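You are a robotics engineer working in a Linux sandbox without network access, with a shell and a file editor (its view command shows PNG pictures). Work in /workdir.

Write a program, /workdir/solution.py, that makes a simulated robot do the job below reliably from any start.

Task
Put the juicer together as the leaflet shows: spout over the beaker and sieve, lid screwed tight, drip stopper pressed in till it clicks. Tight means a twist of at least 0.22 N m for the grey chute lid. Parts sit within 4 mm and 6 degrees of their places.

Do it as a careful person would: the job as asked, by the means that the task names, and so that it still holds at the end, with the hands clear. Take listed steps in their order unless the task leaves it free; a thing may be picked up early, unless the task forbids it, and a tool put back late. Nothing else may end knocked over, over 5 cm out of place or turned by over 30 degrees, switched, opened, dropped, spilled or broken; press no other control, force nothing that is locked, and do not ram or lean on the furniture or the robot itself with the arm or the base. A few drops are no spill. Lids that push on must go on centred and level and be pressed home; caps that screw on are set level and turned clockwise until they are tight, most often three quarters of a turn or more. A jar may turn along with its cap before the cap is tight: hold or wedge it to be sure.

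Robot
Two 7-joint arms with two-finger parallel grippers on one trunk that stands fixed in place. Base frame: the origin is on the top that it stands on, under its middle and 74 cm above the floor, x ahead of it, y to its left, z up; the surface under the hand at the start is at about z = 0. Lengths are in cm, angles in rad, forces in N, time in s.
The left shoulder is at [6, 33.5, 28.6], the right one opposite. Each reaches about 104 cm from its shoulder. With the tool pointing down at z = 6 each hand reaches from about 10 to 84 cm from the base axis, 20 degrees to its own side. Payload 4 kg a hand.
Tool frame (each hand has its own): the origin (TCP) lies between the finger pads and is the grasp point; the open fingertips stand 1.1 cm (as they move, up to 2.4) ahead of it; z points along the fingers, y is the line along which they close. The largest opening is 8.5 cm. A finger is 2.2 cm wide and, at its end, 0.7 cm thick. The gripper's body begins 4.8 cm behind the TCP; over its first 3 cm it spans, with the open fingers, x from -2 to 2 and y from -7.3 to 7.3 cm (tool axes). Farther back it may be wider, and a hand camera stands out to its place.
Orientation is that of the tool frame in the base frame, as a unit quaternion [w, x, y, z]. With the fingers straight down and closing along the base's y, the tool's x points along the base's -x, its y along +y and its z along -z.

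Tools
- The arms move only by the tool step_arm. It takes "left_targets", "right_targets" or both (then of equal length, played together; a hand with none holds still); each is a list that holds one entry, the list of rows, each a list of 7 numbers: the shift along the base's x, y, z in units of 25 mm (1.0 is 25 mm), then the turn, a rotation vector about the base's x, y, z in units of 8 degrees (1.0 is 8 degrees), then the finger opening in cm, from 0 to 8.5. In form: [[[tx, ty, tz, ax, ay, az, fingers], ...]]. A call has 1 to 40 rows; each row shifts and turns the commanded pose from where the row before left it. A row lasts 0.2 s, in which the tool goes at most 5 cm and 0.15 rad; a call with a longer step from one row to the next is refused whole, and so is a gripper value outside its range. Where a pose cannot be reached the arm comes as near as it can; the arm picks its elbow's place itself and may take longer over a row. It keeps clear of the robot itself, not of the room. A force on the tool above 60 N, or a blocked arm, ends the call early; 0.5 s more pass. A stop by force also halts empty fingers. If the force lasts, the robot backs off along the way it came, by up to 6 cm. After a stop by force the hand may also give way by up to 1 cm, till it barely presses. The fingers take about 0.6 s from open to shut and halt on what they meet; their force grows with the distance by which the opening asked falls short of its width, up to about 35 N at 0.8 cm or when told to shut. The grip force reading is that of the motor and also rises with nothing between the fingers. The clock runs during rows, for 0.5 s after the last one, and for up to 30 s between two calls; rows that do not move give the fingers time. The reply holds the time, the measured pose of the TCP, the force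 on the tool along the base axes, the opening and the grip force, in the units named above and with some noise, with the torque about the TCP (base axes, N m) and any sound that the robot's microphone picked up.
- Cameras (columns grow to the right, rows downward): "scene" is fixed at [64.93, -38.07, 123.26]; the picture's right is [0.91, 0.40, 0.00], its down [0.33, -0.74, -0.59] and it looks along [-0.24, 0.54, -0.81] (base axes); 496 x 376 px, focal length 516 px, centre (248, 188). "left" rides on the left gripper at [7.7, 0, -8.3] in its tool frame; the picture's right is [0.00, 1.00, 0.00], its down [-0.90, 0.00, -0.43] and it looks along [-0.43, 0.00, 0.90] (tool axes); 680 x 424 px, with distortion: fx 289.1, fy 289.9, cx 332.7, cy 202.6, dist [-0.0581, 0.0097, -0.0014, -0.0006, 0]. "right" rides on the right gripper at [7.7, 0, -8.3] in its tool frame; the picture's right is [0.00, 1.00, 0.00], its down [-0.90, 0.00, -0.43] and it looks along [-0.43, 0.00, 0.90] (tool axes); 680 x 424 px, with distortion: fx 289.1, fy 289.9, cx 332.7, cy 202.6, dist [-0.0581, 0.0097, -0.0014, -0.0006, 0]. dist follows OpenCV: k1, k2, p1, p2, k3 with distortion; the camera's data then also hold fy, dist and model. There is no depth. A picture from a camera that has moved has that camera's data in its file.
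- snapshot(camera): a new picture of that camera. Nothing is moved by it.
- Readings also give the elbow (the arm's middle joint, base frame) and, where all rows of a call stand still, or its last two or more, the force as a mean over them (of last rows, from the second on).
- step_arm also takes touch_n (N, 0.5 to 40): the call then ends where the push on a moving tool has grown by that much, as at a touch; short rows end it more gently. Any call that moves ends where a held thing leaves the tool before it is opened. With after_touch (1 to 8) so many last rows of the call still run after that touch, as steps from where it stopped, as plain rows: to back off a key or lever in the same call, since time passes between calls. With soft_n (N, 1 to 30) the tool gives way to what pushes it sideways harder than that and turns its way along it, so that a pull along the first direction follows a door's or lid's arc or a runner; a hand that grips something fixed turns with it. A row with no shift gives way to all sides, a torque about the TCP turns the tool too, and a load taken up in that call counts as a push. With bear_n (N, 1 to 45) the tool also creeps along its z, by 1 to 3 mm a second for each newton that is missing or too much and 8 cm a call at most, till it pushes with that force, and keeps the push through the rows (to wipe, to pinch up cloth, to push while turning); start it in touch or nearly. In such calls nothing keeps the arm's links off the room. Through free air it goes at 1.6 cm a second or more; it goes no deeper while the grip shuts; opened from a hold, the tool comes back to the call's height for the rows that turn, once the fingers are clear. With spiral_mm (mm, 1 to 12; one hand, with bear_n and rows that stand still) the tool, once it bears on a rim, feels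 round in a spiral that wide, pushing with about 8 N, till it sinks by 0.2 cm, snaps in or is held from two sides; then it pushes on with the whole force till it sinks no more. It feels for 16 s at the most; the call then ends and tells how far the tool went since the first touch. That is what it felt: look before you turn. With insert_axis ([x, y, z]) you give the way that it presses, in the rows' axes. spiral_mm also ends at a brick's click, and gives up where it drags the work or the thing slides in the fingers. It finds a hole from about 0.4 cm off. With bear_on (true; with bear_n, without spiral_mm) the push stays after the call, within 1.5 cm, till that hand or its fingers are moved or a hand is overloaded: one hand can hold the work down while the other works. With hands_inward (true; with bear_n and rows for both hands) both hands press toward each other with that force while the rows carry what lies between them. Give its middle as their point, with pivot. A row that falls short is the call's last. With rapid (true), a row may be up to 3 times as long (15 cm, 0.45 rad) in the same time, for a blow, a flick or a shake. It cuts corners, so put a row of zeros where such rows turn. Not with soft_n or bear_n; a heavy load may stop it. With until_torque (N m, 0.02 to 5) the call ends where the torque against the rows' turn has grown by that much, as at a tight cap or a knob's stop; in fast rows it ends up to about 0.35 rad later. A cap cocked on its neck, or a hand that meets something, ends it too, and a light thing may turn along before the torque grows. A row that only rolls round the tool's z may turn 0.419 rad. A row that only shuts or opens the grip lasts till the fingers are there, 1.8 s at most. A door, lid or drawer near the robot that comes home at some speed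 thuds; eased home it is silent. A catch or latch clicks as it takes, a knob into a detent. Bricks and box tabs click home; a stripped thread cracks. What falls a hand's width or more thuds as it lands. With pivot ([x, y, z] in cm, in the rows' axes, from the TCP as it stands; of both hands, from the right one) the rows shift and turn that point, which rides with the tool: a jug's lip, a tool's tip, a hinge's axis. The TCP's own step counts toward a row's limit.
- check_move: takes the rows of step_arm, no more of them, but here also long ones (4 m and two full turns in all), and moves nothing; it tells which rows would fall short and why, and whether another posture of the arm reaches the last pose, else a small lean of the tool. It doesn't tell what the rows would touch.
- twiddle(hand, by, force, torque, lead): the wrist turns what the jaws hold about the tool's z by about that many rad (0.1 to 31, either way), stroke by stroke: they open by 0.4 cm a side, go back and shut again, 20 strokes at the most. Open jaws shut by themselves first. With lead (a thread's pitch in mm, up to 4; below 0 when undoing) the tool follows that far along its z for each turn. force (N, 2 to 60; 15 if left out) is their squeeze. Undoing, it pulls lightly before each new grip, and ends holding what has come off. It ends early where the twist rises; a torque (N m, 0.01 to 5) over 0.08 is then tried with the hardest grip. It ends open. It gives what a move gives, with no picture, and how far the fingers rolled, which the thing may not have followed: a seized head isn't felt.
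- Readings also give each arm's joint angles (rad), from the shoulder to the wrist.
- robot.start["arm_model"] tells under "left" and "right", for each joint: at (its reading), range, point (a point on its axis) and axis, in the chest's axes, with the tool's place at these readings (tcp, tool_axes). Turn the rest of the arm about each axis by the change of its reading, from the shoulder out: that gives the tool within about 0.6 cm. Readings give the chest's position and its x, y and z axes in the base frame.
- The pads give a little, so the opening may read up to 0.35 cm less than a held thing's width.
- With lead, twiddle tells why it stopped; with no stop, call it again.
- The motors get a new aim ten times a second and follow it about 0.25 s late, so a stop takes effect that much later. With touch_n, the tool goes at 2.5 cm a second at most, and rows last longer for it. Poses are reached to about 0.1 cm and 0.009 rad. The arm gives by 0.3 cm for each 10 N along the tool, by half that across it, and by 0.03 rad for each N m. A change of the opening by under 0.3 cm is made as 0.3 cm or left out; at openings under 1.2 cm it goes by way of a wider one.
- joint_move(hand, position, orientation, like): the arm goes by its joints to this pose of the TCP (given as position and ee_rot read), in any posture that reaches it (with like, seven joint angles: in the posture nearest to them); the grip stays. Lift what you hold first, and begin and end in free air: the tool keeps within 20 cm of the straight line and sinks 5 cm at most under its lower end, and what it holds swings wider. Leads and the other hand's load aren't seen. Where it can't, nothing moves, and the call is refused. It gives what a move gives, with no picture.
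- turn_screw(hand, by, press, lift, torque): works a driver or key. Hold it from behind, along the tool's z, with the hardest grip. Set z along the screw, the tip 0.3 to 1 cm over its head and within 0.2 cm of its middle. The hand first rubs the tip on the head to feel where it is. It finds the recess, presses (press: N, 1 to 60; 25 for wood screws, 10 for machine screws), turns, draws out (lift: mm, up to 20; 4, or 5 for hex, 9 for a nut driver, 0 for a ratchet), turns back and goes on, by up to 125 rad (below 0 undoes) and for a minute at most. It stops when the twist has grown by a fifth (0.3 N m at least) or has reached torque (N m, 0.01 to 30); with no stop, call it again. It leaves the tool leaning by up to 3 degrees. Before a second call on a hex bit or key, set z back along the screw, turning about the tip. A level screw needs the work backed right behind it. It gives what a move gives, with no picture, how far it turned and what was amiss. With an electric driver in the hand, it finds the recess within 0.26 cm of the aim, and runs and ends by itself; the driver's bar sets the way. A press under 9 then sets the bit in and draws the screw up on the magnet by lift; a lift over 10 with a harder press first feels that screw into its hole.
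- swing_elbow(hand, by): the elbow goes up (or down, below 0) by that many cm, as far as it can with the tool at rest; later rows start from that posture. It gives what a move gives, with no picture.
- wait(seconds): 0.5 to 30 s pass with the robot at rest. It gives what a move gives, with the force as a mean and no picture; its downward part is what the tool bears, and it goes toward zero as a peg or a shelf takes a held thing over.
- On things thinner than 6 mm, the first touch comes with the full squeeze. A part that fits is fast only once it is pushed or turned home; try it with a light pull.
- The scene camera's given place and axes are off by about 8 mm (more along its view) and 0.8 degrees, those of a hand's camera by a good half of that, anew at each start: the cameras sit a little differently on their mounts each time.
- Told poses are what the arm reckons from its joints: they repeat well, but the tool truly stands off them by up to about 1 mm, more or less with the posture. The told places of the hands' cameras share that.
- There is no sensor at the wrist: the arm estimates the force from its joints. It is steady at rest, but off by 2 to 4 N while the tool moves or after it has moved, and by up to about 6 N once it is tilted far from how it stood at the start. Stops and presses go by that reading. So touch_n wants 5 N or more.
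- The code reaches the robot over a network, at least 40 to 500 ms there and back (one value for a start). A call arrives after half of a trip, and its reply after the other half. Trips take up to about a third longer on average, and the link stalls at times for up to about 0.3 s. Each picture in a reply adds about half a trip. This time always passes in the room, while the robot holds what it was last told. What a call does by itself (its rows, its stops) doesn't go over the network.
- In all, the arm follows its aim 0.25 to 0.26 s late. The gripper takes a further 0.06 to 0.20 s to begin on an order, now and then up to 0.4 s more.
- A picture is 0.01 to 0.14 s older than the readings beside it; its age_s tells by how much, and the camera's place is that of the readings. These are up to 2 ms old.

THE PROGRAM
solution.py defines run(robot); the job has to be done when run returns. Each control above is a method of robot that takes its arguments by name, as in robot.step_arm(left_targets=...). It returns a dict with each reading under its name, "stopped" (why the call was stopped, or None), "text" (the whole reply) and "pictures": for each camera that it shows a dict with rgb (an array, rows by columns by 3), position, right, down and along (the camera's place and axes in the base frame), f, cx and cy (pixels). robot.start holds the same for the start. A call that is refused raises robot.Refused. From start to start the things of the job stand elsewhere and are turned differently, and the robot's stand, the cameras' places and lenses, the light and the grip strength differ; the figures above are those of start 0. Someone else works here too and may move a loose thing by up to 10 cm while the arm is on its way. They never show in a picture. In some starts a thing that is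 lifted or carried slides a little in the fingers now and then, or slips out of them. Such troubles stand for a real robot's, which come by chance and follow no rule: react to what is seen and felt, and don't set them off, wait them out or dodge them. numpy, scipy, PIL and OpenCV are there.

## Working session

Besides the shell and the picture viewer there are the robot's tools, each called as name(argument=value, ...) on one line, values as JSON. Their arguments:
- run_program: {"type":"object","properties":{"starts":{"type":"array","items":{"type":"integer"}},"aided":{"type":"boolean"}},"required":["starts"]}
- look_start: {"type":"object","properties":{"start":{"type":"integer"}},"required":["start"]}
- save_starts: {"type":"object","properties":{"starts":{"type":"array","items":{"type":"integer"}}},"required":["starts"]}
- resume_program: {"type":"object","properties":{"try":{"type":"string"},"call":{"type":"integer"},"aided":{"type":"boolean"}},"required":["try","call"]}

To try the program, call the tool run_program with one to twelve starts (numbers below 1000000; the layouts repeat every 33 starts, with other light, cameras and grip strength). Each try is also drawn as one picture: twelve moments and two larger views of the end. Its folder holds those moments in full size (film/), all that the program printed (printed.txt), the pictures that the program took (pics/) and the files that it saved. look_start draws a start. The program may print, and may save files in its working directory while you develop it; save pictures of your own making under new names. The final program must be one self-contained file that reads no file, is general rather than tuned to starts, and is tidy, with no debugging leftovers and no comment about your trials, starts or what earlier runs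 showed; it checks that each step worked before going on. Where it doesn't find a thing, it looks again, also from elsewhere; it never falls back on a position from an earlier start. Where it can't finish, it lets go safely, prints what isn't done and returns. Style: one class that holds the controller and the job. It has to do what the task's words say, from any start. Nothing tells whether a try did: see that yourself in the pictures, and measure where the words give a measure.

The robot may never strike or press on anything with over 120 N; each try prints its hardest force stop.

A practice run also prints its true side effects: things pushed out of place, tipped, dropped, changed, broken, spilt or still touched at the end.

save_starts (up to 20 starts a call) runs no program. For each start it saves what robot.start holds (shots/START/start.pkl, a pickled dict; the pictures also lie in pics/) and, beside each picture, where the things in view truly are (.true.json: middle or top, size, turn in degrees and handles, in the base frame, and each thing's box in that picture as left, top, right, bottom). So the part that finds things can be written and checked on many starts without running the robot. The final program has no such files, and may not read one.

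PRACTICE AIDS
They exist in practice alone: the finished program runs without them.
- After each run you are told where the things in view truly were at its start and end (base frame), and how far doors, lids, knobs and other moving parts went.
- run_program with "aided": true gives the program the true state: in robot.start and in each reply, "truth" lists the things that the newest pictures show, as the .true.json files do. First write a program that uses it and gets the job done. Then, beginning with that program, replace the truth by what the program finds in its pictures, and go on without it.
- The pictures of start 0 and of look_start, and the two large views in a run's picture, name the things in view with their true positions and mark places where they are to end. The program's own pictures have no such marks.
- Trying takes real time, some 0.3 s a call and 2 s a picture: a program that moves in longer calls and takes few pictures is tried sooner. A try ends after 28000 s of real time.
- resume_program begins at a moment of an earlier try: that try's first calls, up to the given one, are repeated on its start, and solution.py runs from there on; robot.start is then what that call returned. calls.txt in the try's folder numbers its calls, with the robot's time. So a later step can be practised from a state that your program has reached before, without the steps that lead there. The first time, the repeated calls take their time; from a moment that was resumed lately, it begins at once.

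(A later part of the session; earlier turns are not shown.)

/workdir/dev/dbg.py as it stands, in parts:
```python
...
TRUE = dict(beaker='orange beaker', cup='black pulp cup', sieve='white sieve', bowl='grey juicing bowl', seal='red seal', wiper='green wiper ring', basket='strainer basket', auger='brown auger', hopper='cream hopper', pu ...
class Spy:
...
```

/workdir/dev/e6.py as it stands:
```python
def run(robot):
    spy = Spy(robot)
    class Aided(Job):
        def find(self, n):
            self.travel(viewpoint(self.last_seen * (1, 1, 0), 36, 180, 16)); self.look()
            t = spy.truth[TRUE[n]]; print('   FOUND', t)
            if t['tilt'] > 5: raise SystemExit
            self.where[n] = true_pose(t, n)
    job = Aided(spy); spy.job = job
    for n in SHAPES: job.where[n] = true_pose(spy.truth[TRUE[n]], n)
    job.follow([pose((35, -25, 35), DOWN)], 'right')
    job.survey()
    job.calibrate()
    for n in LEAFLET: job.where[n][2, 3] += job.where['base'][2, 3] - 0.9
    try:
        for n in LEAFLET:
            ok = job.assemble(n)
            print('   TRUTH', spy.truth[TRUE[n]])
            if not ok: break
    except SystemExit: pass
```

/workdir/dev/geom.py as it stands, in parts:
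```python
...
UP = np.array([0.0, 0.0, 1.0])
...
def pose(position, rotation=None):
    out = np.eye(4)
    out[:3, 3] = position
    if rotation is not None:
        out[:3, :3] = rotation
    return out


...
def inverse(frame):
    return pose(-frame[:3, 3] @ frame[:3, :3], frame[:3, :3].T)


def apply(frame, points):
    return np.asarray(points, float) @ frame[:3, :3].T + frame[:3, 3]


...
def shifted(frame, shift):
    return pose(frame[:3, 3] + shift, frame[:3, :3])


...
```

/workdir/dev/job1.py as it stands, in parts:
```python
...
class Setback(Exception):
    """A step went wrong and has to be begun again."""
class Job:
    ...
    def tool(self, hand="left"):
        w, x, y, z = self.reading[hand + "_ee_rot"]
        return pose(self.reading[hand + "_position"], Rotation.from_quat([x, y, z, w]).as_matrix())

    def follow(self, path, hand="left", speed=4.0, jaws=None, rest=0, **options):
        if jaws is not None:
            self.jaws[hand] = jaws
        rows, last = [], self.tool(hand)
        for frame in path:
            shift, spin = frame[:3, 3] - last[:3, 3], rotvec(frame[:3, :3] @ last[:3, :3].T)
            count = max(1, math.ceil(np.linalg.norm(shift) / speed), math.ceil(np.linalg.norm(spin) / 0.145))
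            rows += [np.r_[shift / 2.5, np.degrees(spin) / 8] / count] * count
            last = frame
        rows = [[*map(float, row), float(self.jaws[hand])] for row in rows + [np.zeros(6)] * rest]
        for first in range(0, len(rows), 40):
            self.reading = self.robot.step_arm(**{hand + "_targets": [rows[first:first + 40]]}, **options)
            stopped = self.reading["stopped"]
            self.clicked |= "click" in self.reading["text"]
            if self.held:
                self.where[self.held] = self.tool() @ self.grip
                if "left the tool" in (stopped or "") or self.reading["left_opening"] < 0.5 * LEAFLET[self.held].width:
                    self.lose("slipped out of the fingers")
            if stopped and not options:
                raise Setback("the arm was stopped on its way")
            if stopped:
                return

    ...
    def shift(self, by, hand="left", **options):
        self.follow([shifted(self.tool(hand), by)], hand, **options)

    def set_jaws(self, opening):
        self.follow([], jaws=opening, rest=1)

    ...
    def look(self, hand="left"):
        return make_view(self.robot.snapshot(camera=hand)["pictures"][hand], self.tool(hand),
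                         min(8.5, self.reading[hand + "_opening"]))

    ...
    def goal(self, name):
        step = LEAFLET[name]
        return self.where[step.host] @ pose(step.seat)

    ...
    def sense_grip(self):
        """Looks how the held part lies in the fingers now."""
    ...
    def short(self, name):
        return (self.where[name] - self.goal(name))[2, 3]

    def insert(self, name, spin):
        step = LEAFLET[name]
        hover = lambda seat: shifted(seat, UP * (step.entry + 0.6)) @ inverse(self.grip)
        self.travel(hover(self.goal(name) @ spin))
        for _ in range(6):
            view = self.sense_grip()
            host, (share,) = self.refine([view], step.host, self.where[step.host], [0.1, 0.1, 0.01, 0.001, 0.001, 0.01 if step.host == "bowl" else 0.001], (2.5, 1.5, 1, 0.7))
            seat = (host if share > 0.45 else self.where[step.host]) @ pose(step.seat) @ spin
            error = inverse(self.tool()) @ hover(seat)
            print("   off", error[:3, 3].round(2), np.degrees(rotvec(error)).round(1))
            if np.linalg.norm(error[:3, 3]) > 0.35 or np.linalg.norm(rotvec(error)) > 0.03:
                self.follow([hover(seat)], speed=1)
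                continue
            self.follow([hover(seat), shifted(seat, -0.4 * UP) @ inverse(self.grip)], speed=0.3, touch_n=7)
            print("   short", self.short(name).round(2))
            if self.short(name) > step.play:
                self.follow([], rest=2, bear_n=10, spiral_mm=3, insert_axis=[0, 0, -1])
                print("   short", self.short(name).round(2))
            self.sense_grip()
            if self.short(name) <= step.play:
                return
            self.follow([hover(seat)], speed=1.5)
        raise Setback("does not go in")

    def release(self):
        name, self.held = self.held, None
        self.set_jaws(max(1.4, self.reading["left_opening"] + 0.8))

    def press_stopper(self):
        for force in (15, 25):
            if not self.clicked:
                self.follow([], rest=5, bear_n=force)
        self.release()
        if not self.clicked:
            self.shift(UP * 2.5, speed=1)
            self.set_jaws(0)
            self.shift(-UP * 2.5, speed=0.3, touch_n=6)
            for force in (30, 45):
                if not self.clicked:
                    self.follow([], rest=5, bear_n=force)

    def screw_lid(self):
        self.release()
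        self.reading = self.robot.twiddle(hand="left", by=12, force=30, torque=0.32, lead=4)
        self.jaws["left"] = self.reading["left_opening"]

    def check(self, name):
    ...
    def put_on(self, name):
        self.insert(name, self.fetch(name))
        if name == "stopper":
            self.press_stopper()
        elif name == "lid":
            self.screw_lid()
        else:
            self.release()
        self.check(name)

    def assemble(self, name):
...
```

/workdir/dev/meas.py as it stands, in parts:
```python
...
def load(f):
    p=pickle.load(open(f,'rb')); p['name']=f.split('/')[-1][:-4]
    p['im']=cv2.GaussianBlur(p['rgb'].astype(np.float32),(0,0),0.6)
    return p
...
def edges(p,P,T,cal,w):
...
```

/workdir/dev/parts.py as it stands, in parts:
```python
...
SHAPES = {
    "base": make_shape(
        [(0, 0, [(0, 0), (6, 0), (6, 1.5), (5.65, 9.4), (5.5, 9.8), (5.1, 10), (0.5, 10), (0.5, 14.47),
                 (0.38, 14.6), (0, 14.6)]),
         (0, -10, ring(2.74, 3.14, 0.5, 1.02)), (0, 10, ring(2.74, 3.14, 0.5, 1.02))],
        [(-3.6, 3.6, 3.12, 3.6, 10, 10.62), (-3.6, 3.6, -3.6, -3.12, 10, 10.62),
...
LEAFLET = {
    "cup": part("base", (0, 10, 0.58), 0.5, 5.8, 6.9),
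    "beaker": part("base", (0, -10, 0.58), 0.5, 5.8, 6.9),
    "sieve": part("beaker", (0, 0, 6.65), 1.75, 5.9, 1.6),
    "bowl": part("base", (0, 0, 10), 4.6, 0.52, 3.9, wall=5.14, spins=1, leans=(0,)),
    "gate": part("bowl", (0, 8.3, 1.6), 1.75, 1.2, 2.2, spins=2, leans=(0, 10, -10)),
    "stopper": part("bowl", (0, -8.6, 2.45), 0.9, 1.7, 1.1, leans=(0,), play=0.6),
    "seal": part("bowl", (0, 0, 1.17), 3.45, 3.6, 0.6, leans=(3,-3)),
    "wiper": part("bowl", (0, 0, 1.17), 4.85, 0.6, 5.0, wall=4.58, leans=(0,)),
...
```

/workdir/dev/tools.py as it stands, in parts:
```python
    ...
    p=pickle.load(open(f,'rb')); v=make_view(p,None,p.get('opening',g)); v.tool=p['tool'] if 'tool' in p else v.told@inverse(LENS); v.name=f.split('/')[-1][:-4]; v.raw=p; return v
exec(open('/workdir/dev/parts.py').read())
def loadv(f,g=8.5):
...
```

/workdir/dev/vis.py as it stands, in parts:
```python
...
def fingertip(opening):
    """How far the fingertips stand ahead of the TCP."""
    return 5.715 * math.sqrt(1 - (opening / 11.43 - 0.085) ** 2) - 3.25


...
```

View /workdir/pics/a.png

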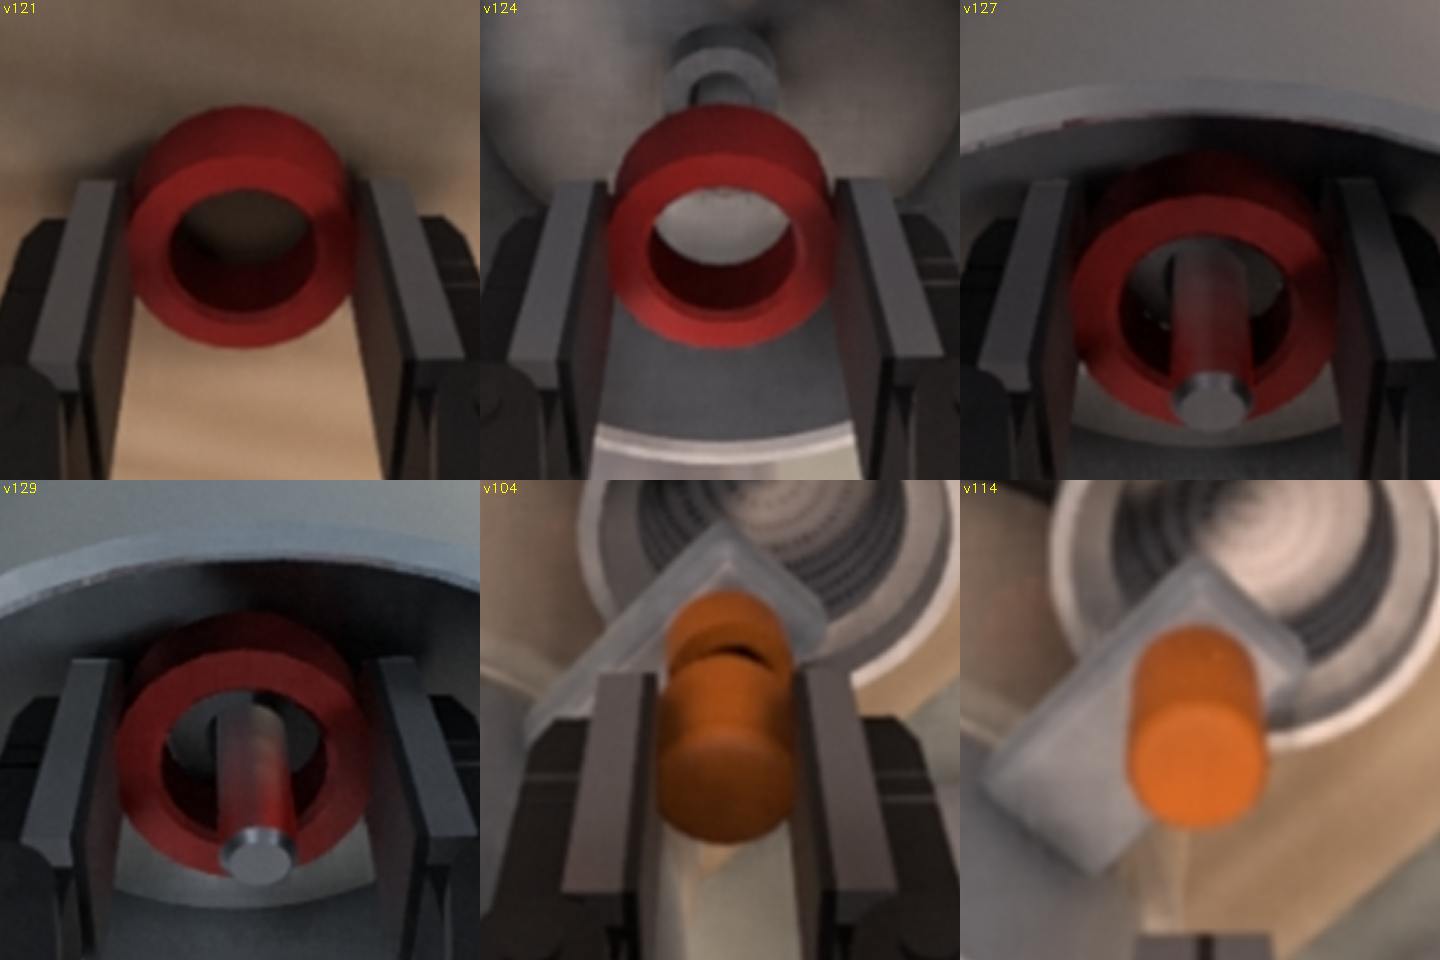

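```bash
cd /workdir; cat >> dev/dbg.py <<'EOF'
def restore(job, path):
    vars(job).update(pickle.load(open(path, 'rb'))['state'])
def true(spy, *names):
    for n in names:
        t = spy.truth[TRUE[n]]; print('   true', n, t['centre'], 'yaw', t['yaw'], 'tilt', t['tilt'], t['foot_top_z'])
EOF
python3 - <<'EOF'
s=open('/workdir/dev/job1.py').read()
s=s.replace('''self.clicked |= "click" in self.reading["text"]''','''self.clicked |= "snap" in self.reading["text"] or "click" in self.reading["text"]''')
open('/workdir/dev/job1.py','w').write(s)
EOF
cat > dev/e7.py <<'EOF'
def run(robot):
    spy = Spy(robot); job = Job(spy); spy.job = job
    restore(job, '/workdir/runs/011_start0/v124.pkl')
    job.shift((0.09, 0, -1.2), speed=0.3); job.look(); true(spy, 'seal')
    job.shift((0, 0, -0.8), speed=0.3); job.look(); true(spy, 'seal')
    job.shift((0, 0, -0.8), speed=0.3); job.look(); true(spy, 'seal')
    job.set_jaws(0); job.sense_grip(); true(spy, 'seal')
    job.shift((0, 0, -1.6), speed=0.2, touch_n=6); job.sense_grip(); true(spy, 'seal'); print(job.short('seal'))
    job.follow([], rest=2, bear_n=10, spiral_mm=3, insert_axis=[0, 0, -1]); job.sense_grip(); true(spy, 'seal'); print(job.short('seal'))
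    job.release(); job.look(); true(spy, 'seal')
    job.check('seal'); true(spy, 'seal', 'bowl')
EOF
cat dev/geom.py dev/vis.py dev/search.py dev/parts.py dev/job1.py dev/dbg.py dev/e7.py > solution.py; sed -n '121,125p' runs/011_start0/calls.txt
```

```text
121 167.9 s snapshot
122 169.3 s step_arm
123 172.4 s step_arm
124 172.4 s snapshot
125 176.2 s step_arm
```

resume_program(try="011_start0", call=123, aided=true)

```text
start 0: the program ran to its end; ended at 188 s after 16 calls; force stops 0; side effects: none; picture: runs/012_start0/film.png
truly, at the start (base frame, cm): orange beaker middle [41.0, 17.5, 5.1], turned 90.0 degrees; black pulp cup middle [41.7, 51.7, 5.1], turned 90.0 degrees; white sieve middle [41.0, 26.5, 2.4], turned 90.0 degrees; grey juicing bowl middle [20.0, 6.6, 3.9], turned 90.0 degrees; red seal middle [41.0, 33.5, 1.6], turned 90.0 degrees; green wiper ring middle [33.0, 70.5, 3.9], turned 90.0 degrees; strainer basket middle [32.5, 0.5, 4.4], turned 90.0 degrees; brown auger middle [32.5, 10.5, 3.8], turned 90.0 degrees; cream hopper middle [33.9, 58.3, 3.0], turned 90.0 degrees; black pusher middle [21.5, 69.5, 5.3], turned 90.0 degrees; yellow pulp gate middle [41.0, 45.3, 2.7], turned 90.0 degrees; grey chute lid middle [20.7, 57.8, 4.9], turned 90.0 degrees; orange drip stopper middle [41.0, 39.5, 2.4], turned 90.0 degrees; juicer base middle [23.5, 35.0, 8.2], turned 90.0 degrees; juicer board middle [29.5, 35.0, 1.1], turned 90.0 degrees
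truly, at the end (base frame, cm): orange beaker middle [23.5, 25.2, 5.7], turned 45.0 degrees; black pulp cup middle [23.4, 45.0, 5.7], turned 105.0 degrees; white sieve middle [23.5, 25.2, 9.6], turned -15.0 degrees; grey juicing bowl middle [23.6, 35.0, 13.9], turned 90.0 degrees; red seal middle [23.7, 34.9, 13.6], turned 91.0 degrees; green wiper ring middle [33.0, 70.5, 3.9], turned 90.0 degrees; strainer basket middle [32.5, 0.5, 4.4], turned 90.0 degrees; brown auger middle [32.5, 10.5, 3.8], turned 90.0 degrees; cream hopper middle [33.9, 58.3, 3.0], turned 90.0 degrees; black pusher middle [21.5, 69.5, 5.3], turned 90.0 degrees; yellow pulp gate middle [23.5, 43.2, 14.3], turned 90.0 degrees; grey chute lid middle [20.7, 57.8, 4.9], turned 90.0 degrees; orange drip stopper middle [23.6, 26.3, 14.6], turned -15.0 degrees; juicer base middle [23.5, 35.0, 8.2], turned 90.0 degrees; juicer board middle [29.5, 35.0, 1.1], turned 90.0 degrees; juicer leaflet middle [-1.0, 64.8, 13.3], turned 83.0 degrees
 35.1, 15.7] yaw 90.0 tilt 0 [15.0, 16.3]
  [3] 176s l  [23.8, 35.17, 17.19] yaw -164.6 tilt 2.9 F [0.5, -1.6, -0.9] Mz 0.18 g 3.46 4.7 j4 2.41 j7 -0.07 lag [ 0.07  0.02 -0.04]  
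  [4] snap left
   true seal [23.7, 35.2, 14.8] yaw 90.0 tilt 0 [14.2, 15.5]
  [5] 177s l  [23.78, 35.16, 16.38] yaw -164.6 tilt 2.9 F [-1.3, -0.6, 0.3] Mz 0.21 g 3.46 5.5 j4 2.43 j7 -0.10 lag [ 0.05  0.01 -0.05]  
  [6] snap left
   true seal [23.7, 35.1, 14.0] yaw 90.0 tilt 0 [13.4, 14.7]
  [7] 178s l  [23.78, 35.15, 16.38] yaw -164.6 tilt 2.9 F [-1.3, -0.7, 0.2] Mz 0.21 g 3.46 32.1 j4 2.43 j7 -0.10 lag [ 0.05  0.   -0.05]  
  [8] snap left
   grip seal [ 0.06 -0.04 -0.03] [-0.  -0.2  0. ] 0.76 | loose [ 0.08 -0.04 -0.07] [-0.2 -0.3  0. ] 0.76 
   true seal [23.7, 35.1, 14.0] yaw 90.0 tilt 0 [13.4, 14.7]
  [9] 180s l {'touch_n': 6} [23.75, 35.17, 16.01] yaw -164.6 tilt 2.9 F [-1.4, -1.4, -0.7] Mz 0.22 g 3.46 32.9 j4 2.44 j7 -0.10 lag [0. 0. 0.] stopped in row 4 (left hand): the force on the tool changed by as much as was asked; the commanded pose now lies on the row's line, as far along as th 
  [10] snap left
   grip seal [ 0.05 -0.01 -0.05] [-0.1 -0.1  0. ] 0.76 | loose [ 0.09 -0.01 -0.11] [-0.5 -0.1  0. ] 0.76 
   true seal [23.6, 35.1, 13.7] yaw 90.0 tilt 0 [13.0, 14.3]
0.9121664959254616
  [11] 185s l {'bear_n': 10, 'spiral_mm': 3, 'insert_axis': [0, 0, -1]} [23.8, 34.89, 15.97] yaw -164.0 tilt 2.9 F [-1.7, 0.4, 0.0] Mz 0.22 g 3.46 33.1 j4 2.44 j7 -0.17 lag [0. 0. 0.] stopped in row 2 (left hand): it sank and bears again, or is held from two sides; the commanded pose is now the measured one ['the left tool went since the first touch: [0.02, -0.27, -0.06]']
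  [12] snap left
   grip seal [ 0.05 -0.04 -0.06] [-0.1 -0.3  0. ] 0.74 | loose [ 0.08 -0.04 -0.1 ] [-0.1 -0.7  0. ] 0.74 
   true seal [23.7, 34.9, 13.6] yaw 91.0 tilt 1 [12.9, 14.3]
0.8797270041016461
  [13] 186s l  [23.8, 34.89, 15.96] yaw -164.0 tilt 2.9 F [-1.0, 0.0, -0.3] Mz 0.23 g 4.27 0.0 j4 2.44 j7 -0.17 lag [ 0.    0.   -0.01]  
  [14] snap left
   true seal [23.7, 34.9, 13.6] yaw 91.0 tilt 1 [12.9, 14.3]
  [15] 188s l  [23.82, 34.86, 23.0] yaw -164.0 tilt 2.8 F [-0.2, -1.1, -2.3] Mz 0.07 g 4.27 0.1 j4 2.28 j7 -0.03 lag [ 0.02 -0.03  0.03]  
  [16] snap left
   fit seal [-0.324 -0.184 -0.039] [ 0.04  0.33 -0.  ] [0.39] -> [23.88 35.1  12.08]
   RESULT seal [ 0.4   0.13 -0.04] 0.8 -164.4 0.39
   true seal [23.7, 34.9, 13.6] yaw 91.0 tilt 1 [12.9, 14.3]
   true bowl [23.6, 35.0, 13.9] yaw 90.0 tilt 0 [10.9, 16.9]
```

```bash
cd /workdir; cat > dev/e7.py <<'EOF'
def run(robot):
    spy = Spy(robot); job = Job(spy); spy.job = job
    restore(job, '/workdir/runs/012_start0/v010.pkl')
    for f in (10, 15, 20, 25):
        job.follow([], rest=6, bear_n=f); job.sense_grip(); true(spy, 'seal'); print(job.short('seal'))
    job.release(); job.look(); true(spy, 'seal')
    job.check('seal'); true(spy, 'seal', 'bowl')
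EOF
cat dev/geom.py dev/vis.py dev/search.py dev/parts.py dev/job1.py dev/dbg.py dev/e7.py > solution.py; tail -18 runs/012_start0/calls.txt; ls pics | head -50
```

```text
122 169.3 s step_arm
123 172.4 s step_arm
124 173.9 s step_arm
125 174.0 s snapshot
126 175.7 s step_arm
127 175.8 s snapshot
128 177.0 s step_arm
129 177.1 s snapshot
130 178.1 s step_arm
131 178.1 s snapshot
132 179.8 s step_arm
133 179.9 s snapshot
134 184.7 s step_arm
135 184.8 s snapshot
136 186.2 s step_arm
137 186.2 s snapshot
138 187.6 s step_arm
139 187.7 s snapshot
a.png
b.png
scenes.png
```

resume_program(try="012_start0", call=132, aided=true)

```text
start 0: the program ran to its end; ended at 192 s after 12 calls; force stops 0; side effects: none; picture: runs/013_start0/film.png
truly, at the start (base frame, cm): orange beaker middle [41.0, 17.5, 5.1], turned 90.0 degrees; black pulp cup middle [41.7, 51.7, 5.1], turned 90.0 degrees; white sieve middle [41.0, 26.5, 2.4], turned 90.0 degrees; grey juicing bowl middle [20.0, 6.6, 3.9], turned 90.0 degrees; red seal middle [41.0, 33.5, 1.6], turned 90.0 degrees; green wiper ring middle [33.0, 70.5, 3.9], turned 90.0 degrees; strainer basket middle [32.5, 0.5, 4.4], turned 90.0 degrees; brown auger middle [32.5, 10.5, 3.8], turned 90.0 degrees; cream hopper middle [33.9, 58.3, 3.0], turned 90.0 degrees; black pusher middle [21.5, 69.5, 5.3], turned 90.0 degrees; yellow pulp gate middle [41.0, 45.3, 2.7], turned 90.0 degrees; grey chute lid middle [20.7, 57.8, 4.9], turned 90.0 degrees; orange drip stopper middle [41.0, 39.5, 2.4], turned 90.0 degrees; juicer base middle [23.5, 35.0, 8.2], turned 90.0 degrees; juicer board middle [29.5, 35.0, 1.1], turned 90.0 degrees
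truly, at the end (base frame, cm): orange beaker middle [23.5, 25.2, 5.7], turned 45.0 degrees; black pulp cup middle [23.4, 45.0, 5.7], turned 105.0 degrees; white sieve middle [23.5, 25.2, 9.6], turned -15.0 degrees; grey juicing bowl middle [23.6, 35.2, 13.9], turned 90.0 degrees; red seal middle [23.6, 35.1, 12.8], turned 90.0 degrees; green wiper ring middle [33.0, 70.5, 3.9], turned 90.0 degrees; strainer basket middle [32.5, 0.5, 4.4], turned 90.0 degrees; brown auger middle [32.5, 10.5, 3.8], turned 90.0 degrees; cream hopper middle [33.9, 58.3, 3.0], turned 90.0 degrees; black pusher middle [21.5, 69.5, 5.3], turned 90.0 degrees; yellow pulp gate middle [23.5, 43.3, 14.3], turned 90.0 degrees; grey chute lid middle [20.7, 57.8, 4.9], turned 90.0 degrees; orange drip stopper middle [23.6, 26.5, 14.6], turned -15.0 degrees; juicer base middle [23.5, 35.0, 8.2], turned 90.0 degrees; juicer board middle [29.5, 35.0, 1.1], turned 90.0 degrees; juicer leaflet middle [-1.0, 64.8, 13.3], turned 83.0 degrees
  [1] 182s l {'bear_n': 10} [23.78, 35.15, 15.99] yaw -164.7 tilt 3.1 F [-4.5, -1.3, 12.1] Mz 0.21 g 3.46 32.7 j4 2.44 j7 -0.11 lag [0. 0. 0.]  
  [2] snap left
   grip seal [ 0.06 -0.03 -0.04] [-0.  -0.4  0. ] 0.74 | loose [ 0.09 -0.03 -0.08] [-0.2 -1.3  0. ] 0.72 
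   true seal [23.6, 35.1, 13.6] yaw 90.0 tilt 1 [12.9, 14.3]
0.8906948955212641
  [3] 184s l {'bear_n': 15} [23.78, 35.14, 15.94] yaw -164.7 tilt 3.2 F [-4.9, -1.5, 14.5] Mz 0.19 g 3.46 32.7 j4 2.44 j7 -0.11 lag [0. 0. 0.]  
  [4] snap left
   grip seal [ 0.07 -0.02 -0.05] [ 0.  -0.6 -0. ] 0.75 | loose [ 0.09 -0.02 -0.08] [ 0.3 -1.4 -0. ] 0.77 
   true seal [23.6, 35.1, 13.6] yaw 90.0 tilt 2 [12.9, 14.3]
0.8496074489763732
  [5] 186s l {'bear_n': 20} [23.72, 35.09, 15.1] yaw -164.6 tilt 2.9 F [-6.3, -0.4, 18.7] Mz 0.18 g 3.46 33.1 j4 2.46 j7 -0.14 lag [0. 0. 0.]  
  [6] snap left
   grip seal [ 0.03 -0.06 -0.03] [ 0.  -0.2  0. ] 0.8 | loose [ 0.05 -0.06 -0.06] [ 0.1 -0.2  0. ] 0.8 
   true seal [23.6, 35.1, 12.8] yaw 90.0 tilt 0 [12.1, 13.4]
-0.00929738253012502
  [7] 188s l {'bear_n': 25} [23.73, 35.09, 15.09] yaw -164.6 tilt 2.9 F [-6.4, -3.4, 26.3] Mz 0.18 g 3.46 32.6 j4 2.46 j7 -0.14 lag [0. 0. 0.]  
  [8] snap left
   grip seal [ 0.03 -0.05 -0.03] [ 0.  -0.2  0. ] 0.81 | loose [ 0.05 -0.05 -0.06] [ 0.  -0.3  0. ] 0.81 
   true seal [23.6, 35.1, 12.7] yaw 90.0 tilt 0 [12.1, 13.4]
-0.02399845779403975
  [9] 190s l  [23.77, 35.07, 15.09] yaw -164.6 tilt 2.8 F [-1.8, -1.5, -0.2] Mz 0.13 g 4.27 0.2 j4 2.46 j7 -0.14 lag [ 0.04 -0.02  0.  ]  
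  [10] snap left
   true seal [23.6, 35.1, 12.8] yaw 90.0 tilt 0 [12.1, 13.4]
  [11] 192s l  [23.63, 35.17, 21.28] yaw -164.6 tilt 2.8 F [-0.9, -0.3, -1.9] Mz 0.05 g 4.27 0.0 j4 2.32 j7 0.01 lag [-0.1   0.08 -0.81]  
  [12] snap left
   fit seal [-0.059  0.017 -0.065] [ 0.07 -0.49  0.  ] [0.92] -> [23.59 35.   12.05]
   RESULT seal [ 0.11  0.03 -0.06] 0.6 -165.0 0.92
   true seal [23.6, 35.1, 12.8] yaw 90.0 tilt 0 [12.1, 13.4]
   true bowl [23.6, 35.2, 13.9] yaw 90.0 tilt 0 [10.9, 16.9]
```

```bash
cd /workdir; cut -c1-220 runs/013_start0/printed.txt | head -30; ls runs/00[1-7]* | head -70
```

```text
  [1] 182s l {'bear_n': 10} [23.78, 35.15, 15.99] yaw -164.7 tilt 3.1 F [-4.5, -1.3, 12.1] Mz 0.21 g 3.46 32.7 j4 2.44 j7 -0.11 lag [0. 0. 0.]  
  [2] snap left
   grip seal [ 0.06 -0.03 -0.04] [-0.  -0.4  0. ] 0.74 | loose [ 0.09 -0.03 -0.08] [-0.2 -1.3  0. ] 0.72 
   true seal [23.6, 35.1, 13.6] yaw 90.0 tilt 1 [12.9, 14.3]
0.8906948955212641
  [3] 184s l {'bear_n': 15} [23.78, 35.14, 15.94] yaw -164.7 tilt 3.2 F [-4.9, -1.5, 14.5] Mz 0.19 g 3.46 32.7 j4 2.44 j7 -0.11 lag [0. 0. 0.]  
  [4] snap left
   grip seal [ 0.07 -0.02 -0.05] [ 0.  -0.6 -0. ] 0.75 | loose [ 0.09 -0.02 -0.08] [ 0.3 -1.4 -0. ] 0.77 
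   true seal [23.6, 35.1, 13.6] yaw 90.0 tilt 2 [12.9, 14.3]
0.8496074489763732
  [5] 186s l {'bear_n': 20} [23.72, 35.09, 15.1] yaw -164.6 tilt 2.9 F [-6.3, -0.4, 18.7] Mz 0.18 g 3.46 33.1 j4 2.46 j7 -0.14 lag [0. 0. 0.]  
  [6] snap left
   grip seal [ 0.03 -0.06 -0.03] [ 0.  -0.2  0. ] 0.8 | loose [ 0.05 -0.06 -0.06] [ 0.1 -0.2  0. ] 0.8 
   true seal [23.6, 35.1, 12.8] yaw 90.0 tilt 0 [12.1, 13.4]
-0.00929738253012502
  [7] 188s l {'bear_n': 25} [23.73, 35.09, 15.09] yaw -164.6 tilt 2.9 F [-6.4, -3.4, 26.3] Mz 0.18 g 3.46 32.6 j4 2.46 j7 -0.14 lag [0. 0. 0.]  
  [8] snap left
   grip seal [ 0.03 -0.05 -0.03] [ 0.  -0.2  0. ] 0.81 | loose [ 0.05 -0.05 -0.06] [ 0.  -0.3  0. ] 0.81 
   true seal [23.6, 35.1, 12.7] yaw 90.0 tilt 0 [12.1, 13.4]
-0.02399845779403975
  [9] 190s l  [23.77, 35.07, 15.09] yaw -164.6 tilt 2.8 F [-1.8, -1.5, -0.2] Mz 0.13 g 4.27 0.2 j4 2.46 j7 -0.14 lag [ 0.04 -0.02  0.  ]  
  [10] snap left
   true seal [23.6, 35.1, 12.8] yaw 90.0 tilt 0 [12.1, 13.4]
  [11] 192s l  [23.63, 35.17, 21.28] yaw -164.6 tilt 2.8 F [-0.9, -0.3, -1.9] Mz 0.05 g 4.27 0.0 j4 2.32 j7 0.01 lag [-0.1   0.08 -0.81]  
  [12] snap left
   fit seal [-0.059  0.017 -0.065] [ 0.07 -0.49  0.  ] [0.92] -> [23.59 35.   12.05]
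   RESULT seal [ 0.11  0.03 -0.06] 0.6 -165.0 0.92
   true seal [23.6, 35.1, 12.8] yaw 90.0 tilt 0 [12.1, 13.4]
   true bowl [23.6, 35.2, 13.9] yaw 90.0 tilt 0 [10.9, 16.9]
runs/002_start1:
pics

runs/004_start21:
calls.txt
film
film.png
leaf0.pkl
leaf0.png
leaf1.pkl
leaf1.png
leaf2.pkl
leaf2.png
leaf3.pkl
leaf3.png
leaf4.pkl
leaf4.png
leaf5.pkl
leaf5.png
leaf6.pkl
leaf6.png
pics
printed.txt
scene.pkl
scene.png
solution.py

runs/005_start21:
calls.txt
film
film.png
pics
printed.txt
side_auger.pkl
side_auger.png
side_base.pkl
side_base.png
side_basket.pkl
side_basket.png
side_beaker.pkl
side_beaker.png
side_bowl.pkl
side_bowl.png
side_gate.pkl
side_gate.png
side_hopper.pkl
side_hopper.png
side_lid.pkl
side_lid.png
side_pusher.pkl
side_pusher.png
side_sieve.pkl
side_sieve.png
side_stopper.pkl
side_stopper.png
side_wiper.pkl
side_wiper.png
solution.py
top_auger.pkl
top_auger.png
top_base.pkl
top_base.png
top_baseL.pkl
top_baseL.png
top_baseR.pkl
top_baseR.png
top_basket.pkl
top_basket.png
top_beaker.pkl
top_beaker.png
```

```bash
cd /workdir; python3 - <<'EOF'
s=open('/workdir/dev/job1.py').read()
a=s.index("            self.follow([hover(seat), shifted(seat, -0.4 * UP)")
b=s.index("    def screw_lid")
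s=s[:a]+'''            if name == "seal":
                self.follow([hover(seat), shifted(seat, 1.6 * UP) @ inverse(self.grip)], speed=0.4, touch_n=7)
                self.set_jaws(0)
            self.follow([hover(seat)] * (name != "seal") + [shifted(seat, -0.4 * UP) @ inverse(self.grip)], speed=0.3, touch_n=7)
            print("   short", self.short(name).round(2))
            if self.short(name) > step.play:
                self.follow([], rest=2, bear_n=25 if name == "seal" else 10, spiral_mm=3, insert_axis=[0, 0, -1])
                print("   short", self.short(name).round(2))
            self.sense_grip()
            if self.short(name) <= step.play or name == "seal":
                return
            self.follow([hover(seat)], speed=1.5)
        raise Setback("does not go in")

    def release(self):
        name, self.held = self.held, None
        self.set_jaws(max(1.4, self.reading["left_opening"] + 0.8))

    def press(self, name, opening):
        """Presses a push fit home with the fingertips."""
        top = apply(self.goal(name), (0, 0, SHAPES[name].edges[:, 0, 2].max()))
        home = pose(top, self.tool()[:3, :3]) @ pose((0, 0, -fingertip(opening)))
        self.shift(UP * 4, speed=1.5)
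        self.follow([shifted(home, UP * 2)], jaws=opening, rest=4)
        self.follow([shifted(home, -UP * 0.3)], speed=0.3, touch_n=6)
        self.clicked = False
        for force in (25, 35, 45):
            self.follow([], rest=6, bear_n=force)
            print("   pressed", (self.tool() - home)[2, 3].round(2))
            if self.clicked if name == "stopper" else (self.tool() - home)[2, 3] < 0.15:
                return
        raise Setback("does not go home")

'''+s[b:]
s=s.replace('''        if name == "stopper":
            self.press_stopper()
        elif name == "lid":
            self.screw_lid()
        else:
            self.release()
''','''        self.release()
        if name == "stopper":
            self.press(name, 0)
        elif name == "seal" and self.short(name) > 0.2:
            self.press(name, 2.3)
        elif name == "lid":
            self.screw_lid()
''').replace("    def screw_lid(self):\n        self.release()\n","    def screw_lid(self):\n")
open('/workdir/dev/job1.py','w').write(s)
s=open('/workdir/dev/parts.py').read()
s=s.replace("leans=(3,-3)","leans=(4, -4)").replace("(0, -8.6, 2.45), 0.9","(0, -8.6, 2.47), 0.9")
open('/workdir/dev/parts.py','w').write(s)
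s=open('/workdir/dev/e6.py').read()
s=s.replace("""    for n in SHAPES: job.where""","""    todo = list(LEAFLET)
    if RESUME:
        restore(job, '/workdir/runs/' + RESUME[0]); todo = todo[todo.index(RESUME[1]):]; exec(RESUME[2])
    else: begin(job, spy)
    try:
        for n in todo:
            ok = job.assemble(n)
            true(spy, n)
            if not ok: break
    except SystemExit: pass
def begin(job, spy):
    for n in SHAPES: job.where""")
s=s[:s.index("    try:\n        for n in LEAFLET:")]
open('/workdir/dev/e6.py','w').write(s)
EOF
cat > dev/mk.sh <<'EOF'
#!/bin/bash
# mk.sh driver [resume tuple]
cd /workdir; cat dev/geom.py dev/vis.py dev/search.py dev/parts.py dev/job1.py dev/dbg.py dev/$1.py > solution.py; echo "RESUME = ${2:-None}" >> solution.py; python3 -c "exec(open('solution.py').read())"
EOF
cat > dev/log.sh <<'EOF'
#!/bin/bash
grep -v "\] snap " /workdir/runs/$1/printed.txt | sed 's/stopped in row \([0-9]*\) (left hand): the force on the tool changed by as much as was asked[^[]*/TOUCH /; s/ lag \[[^]]*\]//; s/stopped in row 2 (left hand): //; s/; the commanded pose is now the measured one//; s/, .insert_axis.: \[0, 0, -1\]//' | cut -c1-${2:-300}
EOF
chmod +x dev/*.sh; dev/mk.sh e6 "('013_start0/v012.pkl','wiper','job.where[\"seal\"]=job.goal(\"seal\")')"; tail -2 runs/013_start0/calls.txt
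```

```text
143 191.7 s step_arm
144 191.7 s snapshot
```

resume_program(try="013_start0", call=143, aided=true)

```text
start 0: the program ran to its end; ended at 265 s after 54 calls; force stops 0; side effects: juicer auger is still touched; picture: runs/014_start0/film.png
truly, at the start (base frame, cm): orange beaker middle [41.0, 17.5, 5.1], turned 90.0 degrees; black pulp cup middle [41.7, 51.7, 5.1], turned 90.0 degrees; white sieve middle [41.0, 26.5, 2.4], turned 90.0 degrees; grey juicing bowl middle [20.0, 6.6, 3.9], turned 90.0 degrees; red seal middle [41.0, 33.5, 1.6], turned 90.0 degrees; green wiper ring middle [33.0, 70.5, 3.9], turned 90.0 degrees; strainer basket middle [32.5, 0.5, 4.4], turned 90.0 degrees; brown auger middle [32.5, 10.5, 3.8], turned 90.0 degrees; cream hopper middle [33.9, 58.3, 3.0], turned 90.0 degrees; black pusher middle [21.5, 69.5, 5.3], turned 90.0 degrees; yellow pulp gate middle [41.0, 45.3, 2.7], turned 90.0 degrees; grey chute lid middle [20.7, 57.8, 4.9], turned 90.0 degrees; orange drip stopper middle [41.0, 39.5, 2.4], turned 90.0 degrees; juicer base middle [23.5, 35.0, 8.2], turned 90.0 degrees; juicer board middle [29.5, 35.0, 1.1], turned 90.0 degrees
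truly, at the end (base frame, cm): orange beaker middle [23.5, 25.2, 5.7], turned 45.0 degrees; black pulp cup middle [23.5, 45.0, 5.7], turned 105.0 degrees; white sieve middle [23.6, 25.2, 9.6], turned -15.0 degrees; grey juicing bowl middle [23.7, 35.2, 13.9], turned 90.0 degrees; red seal middle [23.7, 35.1, 12.8], turned 90.0 degrees; green wiper ring middle [23.7, 35.2, 15.1], turned 30.0 degrees; strainer basket middle [23.8, 35.0, 15.6], turned 135.0 degrees; brown auger middle [23.3, 34.9, 18.1], turned 150.0 degrees; cream hopper middle [33.9, 58.3, 3.0], turned 90.0 degrees; black pusher middle [21.5, 69.5, 5.3], turned 90.0 degrees; yellow pulp gate middle [23.6, 43.3, 14.3], turned 90.0 degrees; grey chute lid middle [20.7, 57.8, 4.9], turned 90.0 degrees; orange drip stopper middle [23.7, 26.5, 14.6], turned -15.0 degrees; juicer base middle [23.6, 35.0, 8.2], turned 90.0 degrees; juicer board middle [29.5, 35.0, 1.1], turned 90.0 degrees; juicer leaflet middle [-1.0, 64.8, 13.3], turned 83.0 degrees
 lag [0.15 0.23 0.77]  
  [44] snap left
   grip auger [-0.03  0.01  0.01] [ 0.4 -0.2  0.2] 0.76 | loose [-0.03  0.01  0.03] [ 0.7 -0.3  0.1] 0.77 
   fit bowl [0.134 0.057 0.003] [ 0.   -0.01 -0.04] [0.56] -> [23.61 35.03 10.95]
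   off [-0.2   0.01  0.33] [-0.4 -0.3 -0.5]
  [45] 254s l  [22.96, 34.81, 22.01] yaw -149.6 tilt 9.5 F [-4.0, 3.5, 25.7] Mz 0.08 g 1.57 35.0 j4 2.44 j7 -0.15 lag [0.3  0.31 1.12]  
  [46] snap left
   grip auger [-0.05  0.01  0.02] [ 0.6 -0.2  0.4] 0.74 | loose [-0.06  0.02  0.06] [ 1.1 -0.3  0.2] 0.77 
   fit bowl [0.141 0.049 0.003] [ 0.   -0.01  0.05] [0.54] -> [23.62 35.02 10.95]
   off [-0.21 -0.02  0.31] [-0.3 -0.1 -0.1]
  [47] 256s l  [22.97, 34.79, 21.86] yaw -149.6 tilt 10.0 F [-2.3, 4.7, 28.2] Mz 0.16 g 1.61 34.7 j4 2.45 j7 -0.14 lag [0.46 0.35 1.31]  
  [48] snap left
   grip auger [-0.1  -0.02 -0.02] [ 0.6 -0.2  0.4] 0.72 | loose [-0.01 -0.   -0.11] [ 1.4 -1.7  0.2] 0.74 
   fit bowl [0.138 0.06  0.004] [ 0.01 -0.01 -0.04] [0.56] -> [23.62 35.03 10.95]
   off [-0.13 -0.02  0.2 ] [ 0.  -0.6  0.1]
  [49] 257s l {'touch_n': 7} [22.96, 34.81, 21.76] yaw -149.6 tilt 9.7 F [-1.1, -0.3, 0.0] Mz 0.07 g 1.57 35.0 j4 2.44 j7 -0.16 lag [0. 0. 0.] stopped in row 2 (left hand): the force on the tool changed by as much as was asked; the commanded pose now lies on the row's line, as far along as th 
   short 2.92
  [50] 263s l {'bear_n': 10, 'spiral_mm': 3, 'insert_axis': [0, 0, -1]} [22.75, 34.58, 20.22] yaw -149.6 tilt 9.4 F [0.4, 0.5, 0.6] Mz 0.02 g 1.57 35.0 j4 2.48 j7 -0.18 lag [0. 0. 0.] stopped in row 2 (left hand): it sank and bears again, or is held from two sides; the commanded pose is now the measured one ['the left tool went since the first touch: [-0.24, -0.21, -1.54]']
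   short 1.38
  [51] snap left
   grip auger [-0.14 -0.01 -0.  ] [ 0.4 -0.2  0.2] 0.66 | loose [-0.11 -0.01 -0.14] [ 1.  -3.7  0.2] 0.78 SLID
  [52] 264s l  [22.45, 34.54, 21.34] yaw -150.2 tilt 11.9 F [-5.5, -3.3, -5.3] Mz 0.06 g 1.57 34.7 j4 2.49 j7 -0.14 lag [-0.37 -0.2  -0.17]  
  [53] snap left
   grip auger [ 0.08  0.03 -0.03] [-0.3  0.  -0.3] 0.71 | loose [ 0.39  0.02 -0.23] [0.  6.7 0. ] 0.76 
   fit bowl [0.155 0.069 0.003] [ 0.   -0.01  0.03] [0.55] -> [23.63 35.04 10.95]
   off [ 0.39 -0.01 -0.05] [ 0.5  1.  -0. ]
  [54] 265s l  [22.65, 34.57, 21.39] yaw -149.8 tilt 12.4 F [-8.4, -7.2, -4.8] Mz 0.02 g 1.57 35.0 j4 2.48 j7 -0.16 lag [-0.48 -0.37 -0.24]  
SETBACK auger does not go in
   true auger [23.3, 34.9, 18.1] yaw 150.0 tilt 8 [14.8, 21.4]
```

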